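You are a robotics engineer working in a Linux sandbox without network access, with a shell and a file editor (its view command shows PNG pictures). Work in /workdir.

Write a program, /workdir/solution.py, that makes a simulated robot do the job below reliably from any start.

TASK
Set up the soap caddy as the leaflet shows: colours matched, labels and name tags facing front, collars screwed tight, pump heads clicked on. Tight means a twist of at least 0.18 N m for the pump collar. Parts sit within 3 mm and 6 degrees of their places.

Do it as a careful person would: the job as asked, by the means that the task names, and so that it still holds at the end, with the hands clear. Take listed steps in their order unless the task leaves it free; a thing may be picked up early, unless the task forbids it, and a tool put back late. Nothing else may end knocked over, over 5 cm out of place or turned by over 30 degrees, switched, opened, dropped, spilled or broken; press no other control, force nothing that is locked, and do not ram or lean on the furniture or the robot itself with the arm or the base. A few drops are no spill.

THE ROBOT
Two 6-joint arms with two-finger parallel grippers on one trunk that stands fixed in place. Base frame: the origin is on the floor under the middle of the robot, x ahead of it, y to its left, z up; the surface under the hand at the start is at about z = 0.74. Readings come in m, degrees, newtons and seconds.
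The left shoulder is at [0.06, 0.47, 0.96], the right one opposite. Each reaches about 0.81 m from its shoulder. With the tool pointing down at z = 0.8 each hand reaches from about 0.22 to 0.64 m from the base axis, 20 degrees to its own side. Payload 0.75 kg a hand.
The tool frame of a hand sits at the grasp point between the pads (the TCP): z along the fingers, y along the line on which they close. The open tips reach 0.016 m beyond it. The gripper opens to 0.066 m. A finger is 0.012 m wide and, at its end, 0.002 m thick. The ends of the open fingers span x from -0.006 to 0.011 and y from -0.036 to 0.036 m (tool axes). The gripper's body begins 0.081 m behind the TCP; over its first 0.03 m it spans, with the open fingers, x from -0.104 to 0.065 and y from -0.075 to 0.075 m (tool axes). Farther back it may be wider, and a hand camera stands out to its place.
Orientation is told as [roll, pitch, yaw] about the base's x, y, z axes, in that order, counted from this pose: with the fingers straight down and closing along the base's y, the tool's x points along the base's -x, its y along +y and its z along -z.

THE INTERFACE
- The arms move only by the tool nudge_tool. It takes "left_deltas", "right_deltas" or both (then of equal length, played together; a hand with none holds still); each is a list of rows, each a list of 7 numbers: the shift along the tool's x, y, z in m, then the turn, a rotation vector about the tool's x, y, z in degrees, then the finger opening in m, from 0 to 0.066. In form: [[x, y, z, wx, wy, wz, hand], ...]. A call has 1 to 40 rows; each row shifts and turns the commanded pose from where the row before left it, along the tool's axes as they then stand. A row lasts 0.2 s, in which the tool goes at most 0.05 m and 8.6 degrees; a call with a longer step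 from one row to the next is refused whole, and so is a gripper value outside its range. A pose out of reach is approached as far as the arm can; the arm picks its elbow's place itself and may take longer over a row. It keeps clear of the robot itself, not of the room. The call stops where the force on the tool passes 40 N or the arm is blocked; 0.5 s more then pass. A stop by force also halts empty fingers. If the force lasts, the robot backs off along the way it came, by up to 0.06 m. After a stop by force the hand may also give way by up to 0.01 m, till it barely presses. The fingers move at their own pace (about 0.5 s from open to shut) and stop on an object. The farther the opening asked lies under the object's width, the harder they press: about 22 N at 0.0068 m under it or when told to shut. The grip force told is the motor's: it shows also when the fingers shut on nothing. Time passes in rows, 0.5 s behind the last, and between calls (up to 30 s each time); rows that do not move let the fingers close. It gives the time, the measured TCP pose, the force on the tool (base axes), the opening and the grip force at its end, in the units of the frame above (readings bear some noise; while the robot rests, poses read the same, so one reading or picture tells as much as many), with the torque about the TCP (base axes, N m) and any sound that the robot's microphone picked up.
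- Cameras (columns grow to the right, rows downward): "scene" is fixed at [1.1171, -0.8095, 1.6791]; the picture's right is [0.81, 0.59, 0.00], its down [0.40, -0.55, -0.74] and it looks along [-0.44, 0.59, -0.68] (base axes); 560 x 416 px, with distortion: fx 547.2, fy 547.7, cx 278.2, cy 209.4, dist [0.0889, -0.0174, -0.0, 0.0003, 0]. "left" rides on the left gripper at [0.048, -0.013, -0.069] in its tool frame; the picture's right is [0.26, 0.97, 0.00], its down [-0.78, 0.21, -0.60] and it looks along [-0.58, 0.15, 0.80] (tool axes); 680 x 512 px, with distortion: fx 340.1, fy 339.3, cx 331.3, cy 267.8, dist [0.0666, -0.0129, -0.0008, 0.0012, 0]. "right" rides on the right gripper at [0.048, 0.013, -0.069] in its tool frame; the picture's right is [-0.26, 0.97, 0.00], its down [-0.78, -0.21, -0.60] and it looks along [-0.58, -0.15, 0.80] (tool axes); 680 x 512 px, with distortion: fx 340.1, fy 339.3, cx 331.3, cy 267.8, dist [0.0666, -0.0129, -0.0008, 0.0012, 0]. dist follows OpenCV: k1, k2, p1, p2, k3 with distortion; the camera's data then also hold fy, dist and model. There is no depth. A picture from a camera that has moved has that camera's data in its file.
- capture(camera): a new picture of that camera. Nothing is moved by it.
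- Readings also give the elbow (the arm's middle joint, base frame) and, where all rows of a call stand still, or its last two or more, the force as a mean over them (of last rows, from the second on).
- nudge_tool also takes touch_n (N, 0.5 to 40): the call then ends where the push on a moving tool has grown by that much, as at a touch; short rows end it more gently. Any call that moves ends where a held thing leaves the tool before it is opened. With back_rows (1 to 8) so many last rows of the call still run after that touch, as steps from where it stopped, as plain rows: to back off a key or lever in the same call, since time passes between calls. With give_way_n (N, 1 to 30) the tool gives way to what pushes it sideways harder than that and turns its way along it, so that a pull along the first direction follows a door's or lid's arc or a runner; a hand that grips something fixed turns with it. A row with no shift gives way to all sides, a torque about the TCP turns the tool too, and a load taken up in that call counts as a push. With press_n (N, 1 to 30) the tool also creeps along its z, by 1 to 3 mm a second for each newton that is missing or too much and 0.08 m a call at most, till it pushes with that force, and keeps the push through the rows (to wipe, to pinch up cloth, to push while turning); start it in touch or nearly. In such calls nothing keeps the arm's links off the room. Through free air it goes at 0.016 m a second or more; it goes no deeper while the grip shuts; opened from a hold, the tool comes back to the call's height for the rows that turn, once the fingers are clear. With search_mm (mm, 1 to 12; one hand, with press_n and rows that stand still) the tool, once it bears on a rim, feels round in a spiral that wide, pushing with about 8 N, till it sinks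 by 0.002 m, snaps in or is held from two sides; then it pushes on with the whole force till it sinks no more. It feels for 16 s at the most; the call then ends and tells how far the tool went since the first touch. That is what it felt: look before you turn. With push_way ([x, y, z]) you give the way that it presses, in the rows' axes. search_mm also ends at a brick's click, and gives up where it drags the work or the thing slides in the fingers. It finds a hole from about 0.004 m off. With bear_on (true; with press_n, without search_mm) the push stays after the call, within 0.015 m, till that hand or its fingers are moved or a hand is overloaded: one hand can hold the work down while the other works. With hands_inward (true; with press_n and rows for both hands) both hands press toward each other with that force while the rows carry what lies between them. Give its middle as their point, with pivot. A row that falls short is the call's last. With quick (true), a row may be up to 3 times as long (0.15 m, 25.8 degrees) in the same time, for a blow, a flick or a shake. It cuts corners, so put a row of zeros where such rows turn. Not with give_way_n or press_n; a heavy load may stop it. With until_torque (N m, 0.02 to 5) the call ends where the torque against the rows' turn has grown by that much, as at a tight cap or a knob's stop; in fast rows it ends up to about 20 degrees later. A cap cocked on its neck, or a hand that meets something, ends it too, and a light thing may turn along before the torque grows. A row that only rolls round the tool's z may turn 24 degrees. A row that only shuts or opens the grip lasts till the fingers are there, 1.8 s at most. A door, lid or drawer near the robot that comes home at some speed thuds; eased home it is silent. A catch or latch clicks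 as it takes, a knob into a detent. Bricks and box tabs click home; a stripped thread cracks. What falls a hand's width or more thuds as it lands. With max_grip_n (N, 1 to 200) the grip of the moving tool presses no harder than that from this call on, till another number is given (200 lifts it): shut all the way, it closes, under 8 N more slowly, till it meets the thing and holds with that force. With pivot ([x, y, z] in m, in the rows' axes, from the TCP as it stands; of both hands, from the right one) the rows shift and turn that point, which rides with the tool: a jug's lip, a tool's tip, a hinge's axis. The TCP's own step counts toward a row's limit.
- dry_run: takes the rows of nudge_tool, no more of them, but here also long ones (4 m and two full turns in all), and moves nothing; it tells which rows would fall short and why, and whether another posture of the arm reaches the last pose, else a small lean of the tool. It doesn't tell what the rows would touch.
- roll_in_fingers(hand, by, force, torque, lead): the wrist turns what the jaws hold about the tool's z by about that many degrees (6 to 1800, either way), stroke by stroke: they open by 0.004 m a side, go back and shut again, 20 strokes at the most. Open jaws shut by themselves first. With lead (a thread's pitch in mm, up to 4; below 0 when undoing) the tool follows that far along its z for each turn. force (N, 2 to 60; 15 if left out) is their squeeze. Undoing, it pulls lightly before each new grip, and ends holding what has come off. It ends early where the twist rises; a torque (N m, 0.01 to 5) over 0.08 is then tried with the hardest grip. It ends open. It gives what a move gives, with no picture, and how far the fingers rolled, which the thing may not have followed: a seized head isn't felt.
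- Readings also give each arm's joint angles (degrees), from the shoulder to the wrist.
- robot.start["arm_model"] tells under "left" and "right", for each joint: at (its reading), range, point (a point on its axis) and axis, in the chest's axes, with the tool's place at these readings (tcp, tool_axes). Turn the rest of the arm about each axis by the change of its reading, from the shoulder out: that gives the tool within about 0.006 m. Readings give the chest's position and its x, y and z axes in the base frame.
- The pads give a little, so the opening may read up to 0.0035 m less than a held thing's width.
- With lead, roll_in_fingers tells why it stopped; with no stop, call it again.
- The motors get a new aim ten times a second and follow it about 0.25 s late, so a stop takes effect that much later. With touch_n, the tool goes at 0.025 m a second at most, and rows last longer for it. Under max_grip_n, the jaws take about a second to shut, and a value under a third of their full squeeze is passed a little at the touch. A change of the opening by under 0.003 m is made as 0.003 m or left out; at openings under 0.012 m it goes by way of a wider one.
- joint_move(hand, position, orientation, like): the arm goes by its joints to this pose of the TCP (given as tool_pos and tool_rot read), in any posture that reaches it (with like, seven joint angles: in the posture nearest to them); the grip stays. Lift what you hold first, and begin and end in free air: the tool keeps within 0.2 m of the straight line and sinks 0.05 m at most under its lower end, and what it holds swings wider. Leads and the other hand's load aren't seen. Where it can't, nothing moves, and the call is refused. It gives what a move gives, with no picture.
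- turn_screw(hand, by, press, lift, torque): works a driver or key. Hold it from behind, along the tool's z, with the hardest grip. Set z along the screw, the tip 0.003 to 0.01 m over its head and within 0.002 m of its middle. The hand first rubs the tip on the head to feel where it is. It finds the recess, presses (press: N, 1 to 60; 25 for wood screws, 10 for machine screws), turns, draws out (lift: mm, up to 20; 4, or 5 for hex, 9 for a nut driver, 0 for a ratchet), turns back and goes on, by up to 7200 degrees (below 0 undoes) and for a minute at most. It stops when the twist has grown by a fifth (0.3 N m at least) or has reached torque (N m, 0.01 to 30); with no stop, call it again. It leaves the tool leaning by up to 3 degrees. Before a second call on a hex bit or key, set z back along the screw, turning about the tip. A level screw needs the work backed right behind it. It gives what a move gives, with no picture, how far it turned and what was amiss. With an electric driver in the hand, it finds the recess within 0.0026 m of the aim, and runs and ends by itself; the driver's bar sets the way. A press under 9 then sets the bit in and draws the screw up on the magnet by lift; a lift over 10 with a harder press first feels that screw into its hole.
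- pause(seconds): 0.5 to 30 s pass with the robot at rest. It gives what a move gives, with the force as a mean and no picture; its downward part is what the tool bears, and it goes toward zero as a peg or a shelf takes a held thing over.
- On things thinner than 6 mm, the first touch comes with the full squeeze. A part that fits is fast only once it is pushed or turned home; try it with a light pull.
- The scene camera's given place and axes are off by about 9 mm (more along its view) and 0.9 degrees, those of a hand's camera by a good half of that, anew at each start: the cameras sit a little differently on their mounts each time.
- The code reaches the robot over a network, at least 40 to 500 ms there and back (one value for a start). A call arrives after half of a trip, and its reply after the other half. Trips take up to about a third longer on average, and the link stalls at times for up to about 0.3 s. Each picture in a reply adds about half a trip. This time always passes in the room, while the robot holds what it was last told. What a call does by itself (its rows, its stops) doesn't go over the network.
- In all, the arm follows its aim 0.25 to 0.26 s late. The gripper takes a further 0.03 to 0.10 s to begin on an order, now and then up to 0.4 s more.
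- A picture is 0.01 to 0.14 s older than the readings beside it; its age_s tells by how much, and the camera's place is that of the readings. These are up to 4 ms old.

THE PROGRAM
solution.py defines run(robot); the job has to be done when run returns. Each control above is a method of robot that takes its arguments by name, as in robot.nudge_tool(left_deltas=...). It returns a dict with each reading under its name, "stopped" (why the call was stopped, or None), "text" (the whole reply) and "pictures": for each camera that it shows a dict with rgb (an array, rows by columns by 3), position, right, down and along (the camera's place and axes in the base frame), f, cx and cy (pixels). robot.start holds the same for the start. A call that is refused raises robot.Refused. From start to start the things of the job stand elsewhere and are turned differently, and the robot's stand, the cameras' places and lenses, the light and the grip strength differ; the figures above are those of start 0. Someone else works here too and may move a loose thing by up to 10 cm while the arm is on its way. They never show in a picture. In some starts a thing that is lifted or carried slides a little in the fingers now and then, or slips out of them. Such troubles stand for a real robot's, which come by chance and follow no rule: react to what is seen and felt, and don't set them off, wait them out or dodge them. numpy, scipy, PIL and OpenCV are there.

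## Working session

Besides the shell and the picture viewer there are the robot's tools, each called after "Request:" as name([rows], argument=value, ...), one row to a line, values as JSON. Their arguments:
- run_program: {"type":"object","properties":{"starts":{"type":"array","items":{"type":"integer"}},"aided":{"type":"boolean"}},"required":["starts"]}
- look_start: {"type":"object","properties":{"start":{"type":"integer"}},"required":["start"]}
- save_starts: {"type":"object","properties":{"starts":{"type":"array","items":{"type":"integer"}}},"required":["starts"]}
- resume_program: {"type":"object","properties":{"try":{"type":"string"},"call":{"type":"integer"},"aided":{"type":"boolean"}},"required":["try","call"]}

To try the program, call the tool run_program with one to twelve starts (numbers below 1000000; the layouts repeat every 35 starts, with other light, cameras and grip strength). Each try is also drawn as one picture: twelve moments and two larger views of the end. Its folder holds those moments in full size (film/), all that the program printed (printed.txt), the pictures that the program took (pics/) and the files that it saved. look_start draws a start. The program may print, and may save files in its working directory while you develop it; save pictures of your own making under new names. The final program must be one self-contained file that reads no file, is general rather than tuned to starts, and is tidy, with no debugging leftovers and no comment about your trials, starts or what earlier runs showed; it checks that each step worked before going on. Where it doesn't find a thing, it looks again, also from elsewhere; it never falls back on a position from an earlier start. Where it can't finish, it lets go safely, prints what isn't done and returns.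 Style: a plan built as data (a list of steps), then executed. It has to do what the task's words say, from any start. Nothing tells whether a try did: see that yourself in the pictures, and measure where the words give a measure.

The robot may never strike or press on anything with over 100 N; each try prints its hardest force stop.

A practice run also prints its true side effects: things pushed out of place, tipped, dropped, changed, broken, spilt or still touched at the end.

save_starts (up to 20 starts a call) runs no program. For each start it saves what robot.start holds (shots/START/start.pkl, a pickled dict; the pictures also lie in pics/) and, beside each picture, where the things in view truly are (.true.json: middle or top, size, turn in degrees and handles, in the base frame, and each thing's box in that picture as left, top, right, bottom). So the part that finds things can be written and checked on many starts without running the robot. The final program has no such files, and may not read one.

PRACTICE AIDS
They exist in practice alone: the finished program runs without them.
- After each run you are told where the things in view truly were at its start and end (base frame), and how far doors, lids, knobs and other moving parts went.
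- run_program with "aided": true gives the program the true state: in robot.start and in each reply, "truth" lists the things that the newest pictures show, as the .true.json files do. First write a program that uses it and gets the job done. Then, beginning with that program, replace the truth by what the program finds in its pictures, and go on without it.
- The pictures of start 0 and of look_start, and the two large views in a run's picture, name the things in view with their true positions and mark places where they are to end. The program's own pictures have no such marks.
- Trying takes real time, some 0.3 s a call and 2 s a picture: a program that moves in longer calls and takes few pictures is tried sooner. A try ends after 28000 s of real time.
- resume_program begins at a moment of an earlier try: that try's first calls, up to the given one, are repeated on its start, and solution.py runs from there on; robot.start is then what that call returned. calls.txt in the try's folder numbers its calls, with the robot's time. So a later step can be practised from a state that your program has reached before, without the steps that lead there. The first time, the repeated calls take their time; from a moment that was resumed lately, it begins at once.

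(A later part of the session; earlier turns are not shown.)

View /workdir/tmp/a.png

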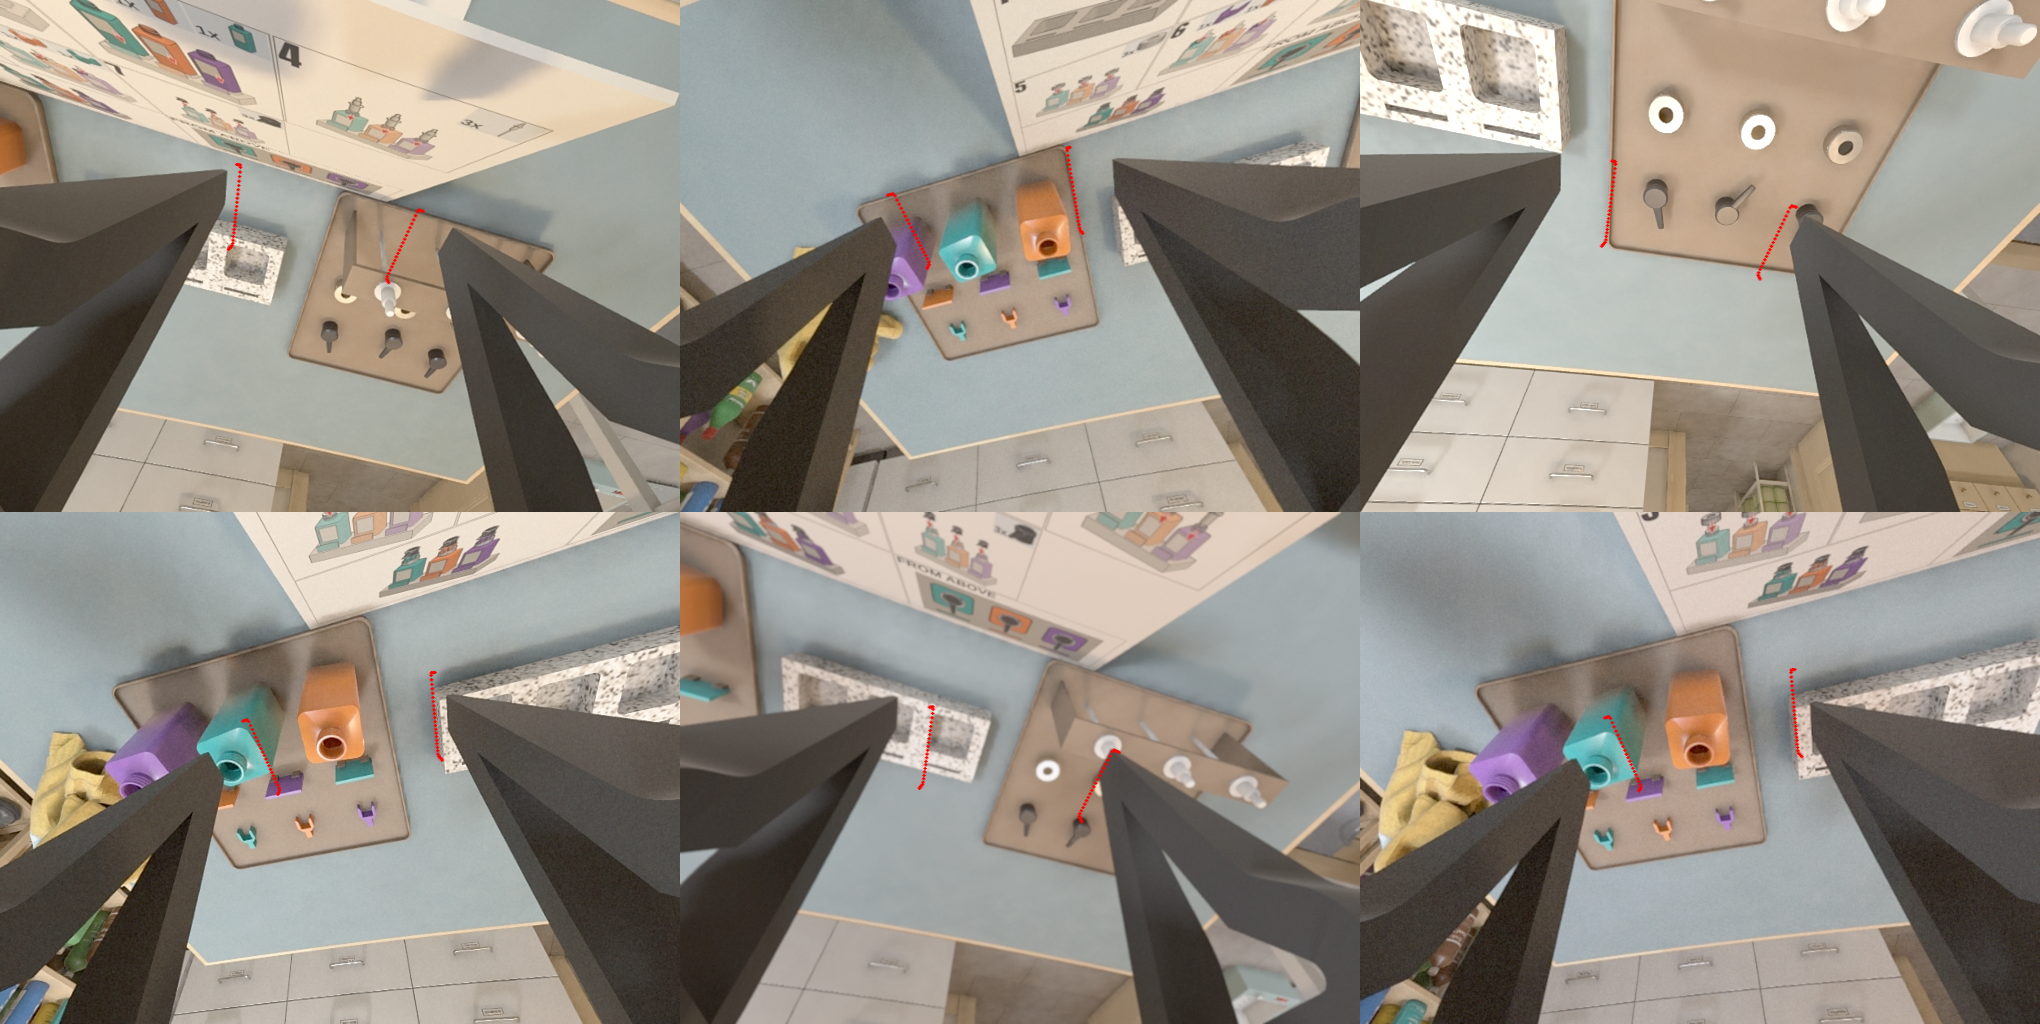

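```bash
cd /workdir; ls; ls dev tmp runs; cat dev/base.py; cat dev/vis.py
```

```text
dev
pics
runs
shots
solution.py
start0
tmp
dev:
base.py
e2.py
vis.py

runs:
002_start1
004_start0
005_start7

tmp:
F.json
G.json
V.pkl
V2.pkl
a.png
b.png
c.py
fing.py
geo.py
geo2.py
m0.png
m18.png
m26.png
m9.png
mont.py
t1.py
tr.py
import numpy as np, pickle, time
from scipy.spatial.transform import Rotation as Rot
R0=np.diag([-1.,1,-1])
def rpy(r,p,y): return Rot.from_euler('xyz',[r,p,y],degrees=True).as_matrix()@R0
def rv(v): return Rot.from_rotvec(v).as_matrix()
def rot(ax,deg): return rv(np.eye(3)['xyz'.index(ax)]*np.radians(deg))
def lean(t,az,top):
    """tool leaning by t towards azimuth az (where the wrist is); camera on top or under"""
    R=rot('z',az-180)@rot('y',-t)@R0
    return R@rot('z',180) if top else R
L1,L2,LT=0.30594,0.3,0.1997
def ik(side,p,R):
    sg=1 if side=='right' else -1
    w=np.array(p)-LT*R[:,2]-[0.06,-0.47*sg,0.96]
    th=np.arctan2(w[1],w[0]); h=np.hypot(w[0],w[1]); d=np.hypot(h,w[2])
    dd=min(d,L1+L2-1e-6)
    e1=np.arctan2(w[2],h)+np.arccos((L1*L1+dd*dd-L2*L2)/(2*L1*dd))
    e2=np.arctan2(w[2],h)-np.arccos((L2*L2+dd*dd-L1*L1)/(2*L2*dd))
    a=np.array([np.cos(e2)*np.cos(th),np.cos(e2)*np.sin(th),np.sin(e2)]); l=np.array([-np.sin(th),np.cos(th),0]); dn=np.cross(l,a)
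    z=R[:,2]; q6=np.arccos(np.clip(z@a,-1,1)); q5=np.arctan2(z@l,z@dn)
    l2=rv(a*q5)@l; q7=np.arctan2(np.cross(l2,R[:,1])@z,l2@R[:,1])
    q2=78.69-np.degrees(e1)
    return np.array([sg*np.degrees(th),q2,0,90-q2-np.degrees(e2),sg*np.degrees(q5),np.degrees(q6),sg*np.degrees(q7)]),d
LOG=[]
class Arm:
    def __init__(s,robot,side):
        s.r=robot; s.side=side; s.upd(robot.start); s.cp=s.p.copy(); s.cR=s.R.copy(); s.w=0.066
    def upd(s,rep):
        s.rep=rep
        s.p=np.array(rep[s.side+'_tool_pos']); s.R=rpy(*rep[s.side+'_tool_rot'])
    def go(s,p=None,R=None,w=None,step=0.04,**kw):
        p=s.cp if p is None else np.array(p,float)
        R=s.cR if R is None else R
        if w is not None: s.w=w
        v=Rot.from_matrix(s.cR.T@R).as_rotvec()
        n=int(max(1,np.ceil(np.linalg.norm(p-s.cp)/step),np.ceil(np.degrees(np.linalg.norm(v))/8)))
        rows=[];Rk=s.cR
        for k in range(n):
            rows.append([*(Rk.T@(p-s.cp)/n),*np.degrees(v/n),s.w]); Rk=Rk@rv(v/n)
        rep=s.r.nudge_tool(**{s.side+'_deltas':[[float(v) for v in r] for r in rows]},**kw)
        s.cp=p; s.cR=R; s.upd(rep)
        q,d=ik(s.side,p,R)
        print(s.side,'go',p.round(4),'err',((s.p-p)*1000).round(1),np.degrees(Rot.from_matrix(s.R@R.T).as_rotvec()).round(1),'F',rep[s.side+'_ft_force'],'w',rep[s.side+'_gripper_width'],rep[s.side+'_finger_force'],rep['stopped'],'q',rep[s.side+'_joint angles'],'ik',q.round(1).tolist(),round(d,3),'t',rep['time'])
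        extra=[l for l in rep['text'].split('\n') if not l.startswith(('left_','right_','time','chest','right joints','left joints'))]
        if extra: print('   ',extra)
        if rep['stopped'] or np.linalg.norm(s.p-p)>0.025: s.cp=s.p.copy(); s.cR=s.R.copy()
        return rep
    def jump(s,p,R):
        o=Rot.from_matrix(R@R0).as_euler('xyz',degrees=True)
        q,d=ik(s.side,p,R)
        rep=s.r.joint_move(hand=s.side,position=[float(v) for v in p],orientation=[float(v) for v in o],like=[float(v) for v in q])
        s.cp=np.array(p,float); s.cR=R; s.upd(rep)
        print(s.side,'jump',s.cp.round(4),'err',((s.p-p)*1000).round(1),np.degrees(Rot.from_matrix(s.R@R.T).as_rotvec()).round(1),rep['stopped'],'q',rep[s.side+'_joint angles'],'ik',q.round(1).tolist(),round(d,3),'t',rep['time'])
    def snap(s,name,cam=None):
        rep=s.r.capture(camera=cam or s.side)
        LOG.append((name,cam or s.side,rep,{k:v for k,v in s.rep.items() if k!='pictures'}))
        pickle.dump(LOG,open('log.pkl','wb'))
        return rep
import cv2
import numpy as np
from scipy.spatial.transform import Rotation

# ------------------------------------------------------------------ poses

def spin(vector):
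    return cv2.Rodrigues(np.asarray(vector, float))[0]


def spin_of(matrix):
    return Rotation.from_matrix(matrix).as_rotvec()


def about(axis, degrees):
    return spin(np.eye(3)["xyz".index(axis)] * np.radians(degrees))


def pose(place=(0, 0, 0), axes=np.eye(3)):
    result = np.eye(4)
    result[:3, :3], result[:3, 3] = axes, place
    return result


def upright(x, y, z, yaw=0.0):
    return pose((x, y, z), about("z", yaw))


def inverse(frame):
    return pose(-frame[:3, :3].T @ frame[:3, 3], frame[:3, :3].T)


def carry(frame, points):
    return np.asarray(points) @ frame[:3, :3].T + frame[:3, 3]


def yaw_of(frame):
    return np.degrees(np.arctan2(frame[1, 0], frame[0, 0]))


def unit(vectors):
    vectors = np.asarray(vectors, float)
    return vectors / np.maximum(np.linalg.norm(vectors, axis=-1, keepdims=True), 1e-12)


# ------------------------------------------------------------------ shapes

def rounded(half_x, half_y, radius, z, x=0.0, y=0.0):
    """A rounded rectangle of 32 points, anticlockwise; a circle if all three sizes agree."""
    quarter = np.repeat(np.arange(4), 8)
    is_circle = radius >= max(half_x, half_y)
    angle = np.pi / 2 * (quarter + np.tile((np.arange(8) + 0.5) / 8 if is_circle else np.arange(8) / 7, 4))
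    return np.c_[x + np.array([1, -1, -1, 1])[quarter] * (half_x - radius) + radius * np.cos(angle),
                 y + np.array([1, 1, -1, -1])[quarter] * (half_y - radius) + radius * np.sin(angle),
                 np.full(32, z)]


def circle(radius, z):
    return rounded(radius, radius, radius, z)


def prism(corners, low, high):
    return [np.c_[corners, np.full(len(corners), z)] for z in (low, high)]


def box(x0, x1, y0, y1, z0, z1):
    return prism([(x1, y1), (x0, y1), (x0, y0), (x1, y0)], z0, z1)


def turned(*profile):
    return [circle(radius, z) for radius, z in profile]


class Shape:
    """Convex solids, each a stack of rings, and flat marks such as the rims of holes."""

    def __init__(self, solids, marks=(), creases=True):
        edges, planes, self.first_plane = [], [], []
        for rings in solids:
            rings = np.array(rings, float)
            after = np.roll(rings, -1, axis=1)
            sides = unit(np.cross(after[:-1] - rings[1:], after[1:] - rings[:-1]))
            low, high = (unit(np.cross(r - r.mean(0), np.roll(r, -1, 0) - r.mean(0)).sum(0))
                         for r in (rings[0], rings[-1]))
            faces = np.concatenate([np.broadcast_to(-low, (1,) + rings[0].shape), sides,
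                                    np.broadcast_to(high, (1,) + rings[0].shape)])
            edges.append(np.stack([rings, after, faces[:-1], faces[1:]], -2).reshape(-1, 4, 3))
            edges.append(np.stack([rings[:-1], rings[1:], sides, np.roll(sides, 1, 1)], -2).reshape(-1, 4, 3))
            normals = np.vstack([-low, sides.reshape(-1, 3), high])
            self.first_plane.append(sum(map(len, planes)))
            planes.append(np.c_[normals, (normals @ rings.reshape(-1, 3).T).max(1)])
        solid_edges = sum(map(len, edges))
        for ring in marks:
            after = np.roll(ring, -1, axis=0)
            facing = np.broadcast_to(unit(np.cross(ring - ring.mean(0), after - ring.mean(0)).sum(0)), ring.shape)
            edges.append(np.stack([ring, after, facing, facing], -2))
        self.start, self.end, self.face_a, self.face_b = np.concatenate(edges).transpose(1, 0, 2)
        self.is_mark = np.arange(len(self.start)) >= solid_edges
        self.is_crease = creases & ((self.face_a * self.face_b).sum(1) < 0.75)
        self.planes = np.vstack(planes)
        self.middle = (self.start.min(0) + self.start.max(0)) / 2
        self.radius = np.linalg.norm(self.start - self.middle, axis=1).max()

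    def hides(self, points, eye, grow=-0.0003):
        """Which points lie in or behind the shape, seen from the eye (all in its own frame)."""
        way = points - eye
        nearest = np.clip(way @ (self.middle - eye) / (way * way).sum(1), 0, 1)
        close = np.linalg.norm(eye + nearest[:, None] * way - self.middle, axis=1) < self.radius + 0.003
        hidden = np.zeros(len(points), bool)
        if close.any():
            gap = self.planes[:, 3] + grow - self.planes[:, :3] @ eye
            rate = way[close] @ self.planes[:, :3].T
            rate[np.abs(rate) < 1e-12] = 1e-12
            when = gap / rate
            enter = np.maximum.reduceat(np.where(rate < 0, when, 0), self.first_plane, axis=1)
            leave = np.minimum.reduceat(np.where(rate > 0, when, 1), self.first_plane, axis=1)
            hidden[close] = (enter < leave).any(1)
        return hidden

    def depth(self, points):
        """About how far points lie outside the shape; negative inside."""
        beyond = points @ self.planes[:, :3].T - self.planes[:, 3]
        return np.maximum.reduceat(beyond, self.first_plane, axis=1).min(1)


# ------------------------------------------------------------------ pictures

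class View:
    """A picture and its camera, prepared for measuring edges."""

    def __init__(self, picture):
        self.rgb = np.ascontiguousarray(picture["rgb"])
        self.size = np.array(self.rgb.shape[1::-1])
        self.focal = np.array([picture["f"], picture.get("fy", picture["f"])])
        self.centre = np.array([picture["cx"], picture["cy"]])
        self.dist = np.array(picture.get("dist", np.zeros(5)), float)
        u, _, v = np.linalg.svd(np.array([picture["right"], picture["down"], picture["along"]]).T)
        self.camera = pose(picture["position"], u @ v)
        log = np.log(cv2.GaussianBlur(self.rgb.astype(np.float32), (0, 0), 0.7) + 30)
        red, green, blue = log.transpose(2, 0, 1)
        self.tones = np.dstack([log.mean(2), red - green, blue - green])

    def project(self, points):
        """Pixels of points given in the camera's frame."""
        flat = np.clip(points[..., :2] / np.maximum(points[..., 2:], 1e-4), -1.4, 1.4)
        x, y = flat[..., 0], flat[..., 1]
        k1, k2, p1, p2, k3 = self.dist
        r2 = x * x + y * y
        gain = 1 + r2 * (k1 + r2 * (k2 + r2 * k3))
        return self.centre + self.focal * np.stack([x * gain + 2 * p1 * x * y + p2 * (r2 + 2 * x * x),
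                                                    y * gain + p1 * (r2 + 2 * y * y) + 2 * p2 * x * y], -1)

    def rays(self, pixels):
        """Directions of pixels in the camera's frame."""
        matrix = np.array([[self.focal[0], 0, self.centre[0]], [0, self.focal[1], self.centre[1]], [0, 0, 1]])
        flat = cv2.undistortPoints(np.array(pixels, float).reshape(-1, 1, 2), matrix, self.dist).reshape(-1, 2)
        return np.c_[flat, np.ones(len(flat))]

    def shows(self, pixels, border=3):
        return ((pixels > border) & (pixels < self.size - 1 - border)).all(-1)

    def tones_at(self, pixels):
        flat = pixels.reshape(-1, pixels.shape[-2], 2).astype(np.float32)
        return cv2.remap(self.tones, flat[..., 0], flat[..., 1], cv2.INTER_LINEAR,
                         borderMode=cv2.BORDER_REPLICATE).reshape(pixels.shape[:-1] + (3,))


class Outline:
    """Points on the edges of a shape that a view shows, with each edge's normal in the picture."""

    def __init__(self, view, shape, frame, others=(), spacing=4.0):
        """frame: the shape in the camera's frame; others: (shape, frame, margin) of what may hide it."""
        eye = inverse(frame)[:3, 3]
        sight = eye - shape.start
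        front_a, front_b = (shape.face_a * sight).sum(1) > 0, (shape.face_b * sight).sum(1) > 0
        edge = np.flatnonzero((front_a != front_b) | (front_a & (shape.is_crease | shape.is_mark)))
        a, b = carry(frame, shape.start[edge]), carry(frame, shape.end[edge])
        length = np.linalg.norm(view.project(b) - view.project(a), axis=1)
        marks = np.floor(np.cumsum(np.r_[0.5, length / spacing])).astype(int)
        count = np.diff(marks)
        pick = np.repeat(np.arange(len(edge)), count)
        along = (np.arange(len(pick)) - marks[pick] + 0.5) / np.maximum(count[pick], 1)
        edge = edge[pick]
        points = shape.start[edge] + along[:, None] * (shape.end - shape.start)[edge]
        seen = carry(frame, points)
        keep = (seen[:, 2] > 0.015) & view.shows(view.project(seen))
        keep[keep] = ~shape.hides(points[keep], eye)
        for other, other_frame, margin in others:
            back = inverse(other_frame)
            keep[keep] = ~other.hides(carry(back, seen[keep]), back[:3, 3], margin)
        self.edge, self.along, self.points, seen = edge[keep], along[keep], points[keep], seen[keep]
        self.is_mark = shape.is_mark[self.edge]
        self.is_rim = (front_a != front_b)[self.edge]
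        heading = unit(shape.end - shape.start)[self.edge]
        outward = np.where(self.is_mark[:, None], np.cross(heading, shape.face_a[self.edge]),
                           (shape.face_a + shape.face_b)[self.edge])
        self.pixels = view.project(seen)
        tangent = unit(view.project(seen + 1e-4 * heading @ frame[:3, :3].T) - self.pixels)
        self.normals = tangent[:, ::-1] * [1, -1]
        side = ((view.project(seen + 1e-4 * outward @ frame[:3, :3].T) - self.pixels) * self.normals).sum(1)
        self.normals *= np.where(side < 0, -1, 1)[:, None]

    def profiles(self, view, reach):
        """Edge strength across each point, in steps of a pixel from -reach to reach."""
        steps = np.arange(-reach - 1, reach + 2)
        lines = self.pixels[:, None] + steps[:, None] * self.normals[:, None]
        tangent = (self.normals[:, ::-1] * [1, -1])[:, None]
        tones = np.mean([view.tones_at(lines + k * tangent) for k in (-2, -1, 0, 1, 2)], axis=0)
        slope = (tones[:, 2:] - tones[:, :-2]) / 2
        strength = np.linalg.norm(slope, axis=2)
        strength[self.is_mark] = np.maximum(slope[self.is_mark, :, 0], 0)
        return strength


def peaks(strength, floor=0.012):
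    """Local maxima of profiles: their offsets from the middle and their weights (zero elsewhere)."""
    left, mid, right = strength[:, :-2], strength[:, 1:-1], strength[:, 2:]
    found = (mid > left) & (mid >= right) & (mid > floor)
    shift = 0.5 * (left - right) / np.where(found, left - 2 * mid + right, -1)
    offsets = np.arange(mid.shape[1]) - (mid.shape[1] - 1) / 2 + np.where(found, shift, 0)
    return offsets, np.where(found, mid * mid / (mid * mid + 0.05 ** 2), 0)
```

```bash
cd /workdir; cat tmp/geo.py; cat tmp/c.py; cat tmp/mont.py; cat dev/e2.py; cat tmp/G.json
```

```text
import sys; sys.path.insert(0,'/workdir/dev')
from vis import *
from c import load,kit,truth,mont,pickle
from scipy.optimize import least_squares
np.set_printoptions(precision=4,suppress=True,linewidth=200)
G=dict(cx=0.03,cy=0.0,cl=0.113,cw=0.046,ch=0.034,pp=0.072,px=-0.009,pw=0.026,pr=0.008,sx=0.034,sl=0.023,sw=0.0025,
 bh=0.096,bs=0.105,br=0.008,nr=0.0125,ni=0.0095,sr=0.014,
 tx=0.055,tl=0.15,tw=0.135,tr=0.012,th=0.006,ty=0.29,
 rx=-0.062,rw=0.018,rl=0.11,rz=0.12,rt=0.006,
 fz=0.1135,f0=0.112,s1=0.0055,z1=0.132,s2=0.0035,pb=0.007,pz=0.085,pc=0.073,pt=0.002,
 kr=0.015,kt=0.0138,kh=0.006,hr=0.0115,hc=0.013,hz=0.015,nl=0.04,nw0=0.004,nw1=0.0025,
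 cb=0.011,ci=0.008,c0=-0.018,c1=-0.014,c2=0.001,c3=0.006,ct=0.004,
 lx0=-0.11,lz0=0.0,lx1=-0.237,lz1=0.27,lw=0.21)
def shapes(g):
    g=type('g',(),g)
    S={}
    S['caddy']=Shape([box(-g.cw,g.cw,-g.cl,g.cl,0,g.ch)],[rounded(g.pw,g.pw,g.pr,g.ch,g.px,k*g.pp) for k in(-1,0,1)]+[box(g.sx-g.sw,g.sx+g.sw,k*g.pp-g.sl,k*g.pp+g.sl,0,g.ch)[1] for k in(-1,0,1)])
    S['bottle']=Shape([[rounded(.025,.025,g.br,0),rounded(.025,.025,g.br,g.bh),circle(g.sr,g.bs)],turned((g.nr,g.bs-.002),(g.nr,.119))],[circle(g.ni,.119)],creases=False)
    S['tag']=Shape([box(-.002,.002,-.022,.022,0,.036)])
    S['tray']=Shape([[rounded(g.tl,g.tw,g.tr,0),rounded(g.tl,g.tw,g.tr,g.th)]],creases=False)
    S['rack']=Shape([box(-g.rw,g.rw,-g.rl,g.rl,g.rz-g.rt,g.rz)])
    S['pump']=Shape([turned((.012,g.f0),(.012,g.fz)),turned((g.s1,g.fz),(g.s1,g.z1)),turned((g.s2,g.z1),(g.s2,.143)),turned((g.pt,g.pc),(g.pb,g.pz),(g.pb,g.f0)),turned((g.pt,0),(g.pt,g.pc))],creases=False)
    S['collar']=Shape([turned((g.kr,0),(g.kr,.0148),(g.kt,.016))],[circle(g.kh,.016)])
    S['head']=Shape([turned((g.hr,0),(g.hr,g.hz)),turned((g.hc,g.hz),(g.hc,.0195),(g.hc-.0015,.021)),prism([(g.nl,g.nw1),(.008,g.nw0),(.008,-g.nw0),(g.nl,-g.nw1)],.0145,.0195)],creases=False)
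    jaw=np.array([(g.c2,g.cb),(g.c0,g.cb),(g.c1,g.ci),(g.c2,g.ci)])
    S['clip']=Shape([prism(jaw,0,.012),prism(jaw[::-1]*[1,-1],0,.012),prism([(g.c3,g.ct),(g.c2,g.cb),(g.c2-.001,g.cb),(g.c2-.001,-g.cb),(g.c2,-g.cb),(g.c3,-g.ct)],0,.012),box(g.c3-.001,.018,-g.ct,g.ct,0,.012)])
    S['leaflet']=Shape([[np.array([(x,g.lw,z),(x-.002,g.lw,z),(x-.002,-g.lw,z),(x,-g.lw,z)]) for x,z in((g.lx0,g.lz0),(g.lx1,g.lz1))]],creases=False)
    things=[('caddy',upright(g.cx,g.cy,0)),('tray',upright(g.tx,-g.ty,0)),('tray',upright(g.tx,g.ty,0)),('rack',upright(g.rx,.29,0)),('leaflet',upright(0,0,0))]
    for k,yw in zip((-1,0,1),(4,8,-6)):
        things+=[('bottle',upright(-.04,-.29+k*.085,.004,yw)),('tag',upright(.055,-.29+k*.085,.004)),('clip',upright(.137,-.29+k*.085,.004)),('pump',upright(-.062,.29+k*.072,.008))]
        if k!=0: things+=[('collar',upright(.035,.29+k*.085,.004))]
    things+=[('head',upright(.115,.205,.004,15))]
    return S,things
def fingermask(view):
    m=(cv2.GaussianBlur(view.rgb,(0,0),1.5).max(2)<85).astype(np.uint8)
    m=cv2.morphologyEx(m,cv2.MORPH_OPEN,np.ones((9,9),np.uint8))
    n,lab=cv2.connectedComponents(m); keep=set(lab[-1,:])|set(lab[250:,0])|set(lab[200:,-1]); keep.discard(0)
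    return cv2.dilate(np.isin(lab,list(keep)).astype(np.uint8),np.ones((13,13),np.uint8))>0
def outlines(view,cam,S,things):
    inv=inverse(cam); F=[inv@T for _,T in things]; out=[]
    for i,(n,T) in enumerate(things):
        o=Outline(view,S[n],F[i],[(S[m],F[j],0.0005) for j,(m,_) in enumerate(things) if j!=i and m not in('tray',)])
        if hasattr(view,'mask') and len(o.pixels):
            k=~view.mask[o.pixels[:,1].astype(int),o.pixels[:,0].astype(int)]
            for a in ('edge','along','points','is_mark','is_rim','pixels','normals'): setattr(o,a,getattr(o,a)[k])
        out.append(o)
    return out
def nudge(cam,x):
    return pose(cam[:3,3]+x[3:],spin(x[:3])@cam[:3,:3])
def jac(view,cam,P,N):
    u=view.project(carry(inverse(cam),P)); J=[]
    for k in range(6):
        J.append(((view.project(carry(inverse(nudge(cam,np.eye(6)[k]*1e-5)),P))-u)*N).sum(1)/1e-5)
    return np.array(J).T
def fitcam(view,cam,S,things,sched=(16,10,6,4,2.5,1.5,1),use=None,coarse=True):
    prior=np.diag(1/np.array([.08,.08,.08,.02,.02,.02])**2); tot=np.zeros(6)
    if coarse:
        O=outlines(view,cam,S,things); px=np.vstack([o.pixels for o in O]); N=np.vstack([o.normals for o in O])
        if len(px)<30: return cam,0,0
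        sm=cv2.GaussianBlur(view.tones,(0,0),2); gx=cv2.Sobel(sm,cv2.CV_32F,1,0)/8; gy=cv2.Sobel(sm,cv2.CV_32F,0,1)/8
        if hasattr(view,'mask'): gx[view.mask]=0; gy[view.mask]=0
        best=(-1,)
        sel=np.random.permutation(len(px))[:400]; px=px[sel]; N=N[sel]; rays=view.rays(px)
        lim=8 if hasattr(view,'mask') else 2
        for c in np.linspace(-lim,lim,9)*.6:
          for a in np.linspace(-lim,lim,21):
            Rs=[spin(np.radians([a,b,c])) for b in np.linspace(-lim,lim,21)]
            u=np.array([view.project(rays@R) for R in Rs]); ok=view.shows(u); ui=np.clip(u.round().astype(int),0,view.size-1)
            s=np.linalg.norm(gx[ui[...,1],ui[...,0]]*N[:,:1]+gy[ui[...,1],ui[...,0]]*N[:,1:],axis=-1)
            sc=(np.minimum(s,.04)*ok).mean(1); k=sc.argmax()
            if sc[k]>best[0]: best=(sc[k],Rs[k])
        cam=cam@pose((0,0,0),best[1])
    for sg in sched:
        O=outlines(view,cam,S,things)
        ok=[i for i,o in enumerate(O) if len(o.pixels) and (use is None or things[i][0] in use)]
        if not ok: return cam,0,0
        P=np.vstack([carry(things[i][1],O[i].points) for i in ok]); N=np.vstack([O[i].normals for i in ok])
        off,w=peaks(np.vstack([O[i].profiles(view,int(2.5*sg+2)) for i in ok]))
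        J=jac(view,cam,P,N); x=np.zeros(6)
        for it in range(6):
            r=off-(J@x)[:,None]; ww=w*np.exp(-.5*(r/sg)**2); ww/=ww.sum(1,keepdims=True)+.15
            W=ww.sum(1); H=J.T@(J*W[:,None])/sg**2/4+prior
            x+=np.linalg.solve(H,J.T@(ww*r).sum(1)/sg**2/4-prior@(x+tot))
        cam=nudge(cam,x); tot+=x
    return cam,W.mean(),len(W)
def overlay(view,cam,S,things,k=2):
    im=cv2.resize(view.rgb,None,fx=k,fy=k,interpolation=cv2.INTER_CUBIC)
    for o in outlines(view,cam,S,things):
        for p in o.pixels: cv2.circle(im,tuple(((p+.5)*k*8-4).astype(int)),8,(255,0,0),-1,cv2.LINE_AA,3)
    return im
def kitpose(s):
    Rk,o,_=kit(s); return pose(o,Rk)
def handviews(run,s,skip=()):
    out=[]
    for n,side,r,rep in pickle.load(open(f'/workdir/runs/{run}/log.pkl','rb')):
        if side=='scene' or n in skip: continue
        v=View(r['pictures'][side]); v.mask=fingermask(v); v.name=n; v.side=side; v.rep=rep; v.K=kitpose(s); v.read=inverse(v.K)@v.camera; v.cam=v.read; v.s=s; out.append(v)
    return out
if __name__=='__main__':
    S,things=shapes(G)
    V=handviews('004_start0',0)+handviews('005_start7',7,('pre_push','shut','pre_push2','pushed'))
    for s in (0,1,3,4,7,11,13,14,15,17,21,28,29):
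        v=View(load(s)['pictures']['scene']); v.name=f's{s}'; v.side='scene'; v.K=kitpose(s); v.read=inverse(v.K)@v.camera; V.append(v)
    for v in V:
        v.cam,q,n=fitcam(v,v.read,S,things,sched=(6,4,3,2,1.5))
        print(v.name,round(q,2),n,np.degrees(spin_of(v.cam[:3,:3]@v.read[:3,:3].T)).round(1),((v.cam-v.read)[:3,3]*1000).round(1))
        v.q=q
    pickle.dump(V,open('tmp/V.pkl','wb'))
    d={v.name:v for v in V}
    mont([overlay(d[n],d[n].cam,S,things,1) for n in ('bottles','rt_top2','cad4','pumps','pump_front2','s13')],3,'tmp/a.png')
import pickle,json,sys,cv2,numpy as np
from scipy.spatial.transform import Rotation as Rot
from scipy.optimize import least_squares
np.set_printoptions(precision=4,suppress=True,linewidth=200)
from mont import mont,load
R0=np.diag([-1.,1,-1])
def rpy(r,p,y): return Rot.from_euler('xyz',[r,p,y],degrees=True).as_matrix()@R0
def rv(v): return Rot.from_rotvec(v).as_matrix()
def camR(p): 
    M=np.array([p['right'],p['down'],p['along']]).T
    u,_,vt=np.linalg.svd(M); return u@vt
def proj(pic,P,R=None,t=None):
    if R is None: R=camR(pic); t=np.array(pic['position'])
    Q=(np.asarray(P)-t)@R
    x=Q[...,0]/Q[...,2]; y=Q[...,1]/Q[...,2]; k1,k2,p1,p2,k3=pic['dist']
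    r2=x*x+y*y; d=1+k1*r2+k2*r2*r2
    return np.stack([pic['f']*(x*d+2*p1*x*y+p2*(r2+2*x*x))+pic['cx'],pic['fy']*(y*d+p1*(r2+2*y*y)+2*p2*x*y)+pic['cy']],-1)
def corners(t):
    s=np.array(t['size'])/2
    C=np.array([[a,b,c] for a in(-1,1) for b in(-1,1) for c in(-1,1)])*s
    return C@rv([0,0,np.radians(t['yaw'])]).T+t['centre']
def ray(pic,uv,R=None):
    if R is None: R=camR(pic)
    K=np.array([[pic['f'],0,pic['cx']],[0,pic['fy'],pic['cy']],[0,0,1]])
    n=cv2.undistortPoints(np.array(uv,float).reshape(-1,1,2),K,np.array(pic['dist'],float)).reshape(-1,2)
    return np.c_[n,np.ones(len(n))]@R.T
def onz(pic,uv,z,R=None,t=None):
    d=ray(pic,uv,R); t=np.array(pic['position']) if t is None else t
    return t+d*((z-t[2])/d[:,2])[:,None]
def truth(s): return json.load(open(f'/workdir/shots/{s}/pics/000_scene.true.json'))['things']
def kit(s):
    T=truth(s)
    b=sorted([t['centre'] for t in T if t['name']=='square pump bottle'],key=lambda c:c[1])
    p=sorted([t['centre'] for t in T if t['name']=='dip tube pump'],key=lambda c:c[1])
    d=np.mean(p,0)-np.mean(b,0); yaw=np.arctan2(d[1],d[0])-np.arctan2(0.58,-0.022)
    R=rv([0,0,yaw]); o=np.mean(b,0)+R@[0.04,0.29,0]; o[2]=0.74
    return R,o,yaw
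def ortho(pic,Rk,o,z,ext=(-0.35,0.25,-0.5,0.5),ppm=1500,R=None,t=None):
    xs=np.arange(ext[0],ext[1],1/ppm); ys=np.arange(ext[2],ext[3],1/ppm)
    X,Y=np.meshgrid(xs,ys,indexing='ij'); P=np.stack([X,Y,np.full_like(X,z)],-1)@Rk.T+o
    uv=proj(pic,P,R,t).astype(np.float32)
    return cv2.remap(pic['rgb'],uv[...,0],uv[...,1],cv2.INTER_CUBIC)
import pickle,sys,cv2,numpy as np
def load(s): return pickle.load(open(f'/workdir/shots/{s}/start.pkl','rb'))
def mont(ims,cols,path):
    h=max(i.shape[0] for i in ims); w=max(i.shape[1] for i in ims)
    rows=(len(ims)+cols-1)//cols
    M=np.zeros((rows*h,cols*w,3),np.uint8)
    for k,i in enumerate(ims):
        M[(k//cols)*h:(k//cols)*h+i.shape[0],(k%cols)*w:(k%cols)*w+i.shape[1]]=i
    cv2.imwrite(path,M[...,::-1])
if __name__=='__main__':
    for a in (0,9,18,26):
        ims=[]
        for s in range(a,a+9):
            im=load(s)['pictures']['scene']['rgb'].copy(); cv2.putText(im,str(s),(5,25),0,0.9,(255,255,0),2); ims.append(im)
        mont(ims,3,f'tmp/m{a}.png')
def run(robot):
    # start 7: kit origin (0.4705,-0.0273)
    o=np.array([0.4705,-0.0273,0.74])
    R=Arm(robot,'right'); L=Arm(robot,'left')
    def g(A,p,Rm,name=None,j=False):
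        p=o+p
        q,d=ik(A.side,p,Rm)
        if d>0.602 or q[1]>71 or abs(q[6])>175: print('SKIP',name,p,q.round(),d); return
        A.jump(p,Rm) if j else A.go(p,Rm)
        if name: A.snap(name)
    R.go(R.cp+[0,0,0.06]); L.go(L.cp+[0,0,0.06])
    g(L,[-0.02,0.33,0.32],lean(0,180,0))
    g(R,[0.0,-0.29,0.30],lean(0,180,0))
    g(R,[0.04,-0.29,0.25],lean(30,210,1),'rt_top',j=True)
    g(R,[0.10,-0.29,0.16],lean(30,210,1),'rt_top2')
    g(R,[0.137,-0.29,0.06],lean(35,210,1),'clip_top')
    g(R,[0.137,-0.29,0.03],lean(35,210,1),'clip_top2')
    g(R,[0.10,-0.29,0.2],lean(30,210,1))
    g(R,[0.04,-0.08,0.2],lean(35,215,1),'cad1')
    g(R,[0.04,-0.02,0.15],lean(40,215,1),'cad2')
    g(R,[0.04,-0.06,0.09],lean(35,215,1),'cad3')
    g(R,[0.04,-0.0,0.09],lean(40,215,1),'cad4')
    g(R,[0.0,-0.07,0.2],lean(15,215,1),'cad5')
    g(R,[-0.02,-0.07,0.2],lean(0,180,1),'leaf1')
    g(R,[-0.06,-0.05,0.17],lean(0,180,1),'leaf2')
    g(R,[-0.06,-0.05,0.12],lean(0,180,1),'leaf3')
    g(R,[0.0,-0.12,0.22],lean(0,180,1))
    g(R,[0.02,-0.29,0.22],lean(0,180,1),'bot_front')
    g(R,[0.04,-0.29,0.12],lean(0,180,1),'bot_front2')
    g(R,[0.06,-0.29,0.07],lean(0,180,1),'tag_front')
    g(R,[0.04,-0.29,0.25],lean(0,180,1))
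    g(R,[0.04,-0.29,0.25],lean(30,180,0),j=True)
    g(R,[0.06,-0.10,0.22],lean(30,180,0))
    g(R,[0.11,-0.09,0.12],lean(45,200,0),'pre_push')
    R.go(w=0.0)
    R.snap('shut')
    g(R,[0.10,-0.075,0.025],lean(40,200,0),'pre_push2')
    R.snap('scene0','scene')
    R.go(o+[0.055,-0.075,0.025],step=0.005,touch_n=25)
    R.snap('pushed'); R.snap('scene1','scene')
    R.go(o+[0.10,-0.075,0.025])
    g(R,[0.08,-0.10,0.2],lean(40,200,0))
    g(R,[0.04,-0.29,0.28],lean(20,180,0))
    g(L,[0.02,0.29,0.25],lean(0,180,1),'pump_front',j=True)
    g(L,[-0.01,0.29,0.16],lean(0,180,1),'pump_front2')
    g(L,[0.01,0.29,0.10],lean(0,180,1),'pump_front3')
    g(L,[0.02,0.29,0.25],lean(0,180,1))
    g(L,[0.12,0.29,0.2],lean(35,140,1),'lt_top')
    g(L,[0.14,0.29,0.06],lean(35,140,1),'head_top')
    g(L,[0.12,0.29,0.2],lean(35,140,1))
    g(L,[0.10,0.25,0.2],lean(45,110,0),j=True)
    g(L,[0.10,0.245,0.045],lean(45,110,0),'head_side')
    g(L,[0.04,0.24,0.045],lean(45,90,0),'collar_side')
    g(L,[0.10,0.25,0.2],lean(45,110,0))
    g(L,[-0.06,0.40,0.25],lean(50,100,0))
    g(L,[-0.06,0.385,0.175],lean(55,100,0),'pump_side')
    g(L,[-0.06,0.40,0.25],lean(50,100,0))
{"cx": 0.02971851462659138, "cy": 0.0015328697068231253, "cl": 0.11137750313003551, "cw": 0.044701918498185625, "ch": 0.034424996807835444, "pp": 0.07150551854873337, "px": -0.009891015004512402, "pw": 0.025142318654707257, "pr": 0.005905707212574209, "sx": 0.03471240880588117, "sl": 0.022096796127773276, "sw": 0.0020502810264042604, "bh": 0.09786817865705869, "bs": 0.10428275592709478, "br": 0.00854344865064718, "nr": 0.009858902617359238, "ni": 0.008849679604663945, "sr": 0.018342258173750063, "tx": 0.05059573810354524, "tl": 0.14805484054858786, "tw": 0.13303329042158876, "tr": 0.009390895147875134, "th": 0.009677590448287799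, "ty": 0.29, "rx": -0.06173091282650738, "rw": 0.017033660064375077, "rl": 0.11216837769053936, "rz": 0.118962411469277, "rt": 0.00459170586661533, "fz": 0.11371481935135044, "f0": 0.11336510343033443, "s1": 0.0064941595805172005, "z1": 0.12989813850378346, "s2": 0.003884818784603297, "pb": 0.00807908331032661, "pz": 0.08433344766861715, "pc": 0.07074368149005018, "pt": 0.0025457040251211554, "kr": 0.015908841115346812, "kt": 0.015201223260910118, "kh": 0.006598533243975809, "hr": 0.011862019588965624, "hc": 0.011066381790687266, "hz": 0.01822987694262854, "nl": 0.039872165058859904, "nw0": -0.004711456921026262, "nw1": 0.004779455017085998, "cb": 0.00922569661753825, "ci": 0.009336376978039277, "c0": -0.018010786438009636, "c1": -0.007505150682760657, "c2": 0.0007664909531847849, "c3": 0.0002275183957642835, "ct": 0.004461589826988845, "lx0": -0.09953249277685146, "lz0": 0.006366950617138354, "lx1": -0.24922520524063857, "lz1": 0.26610031051846833, "lw": 0.21015928488574545}
```

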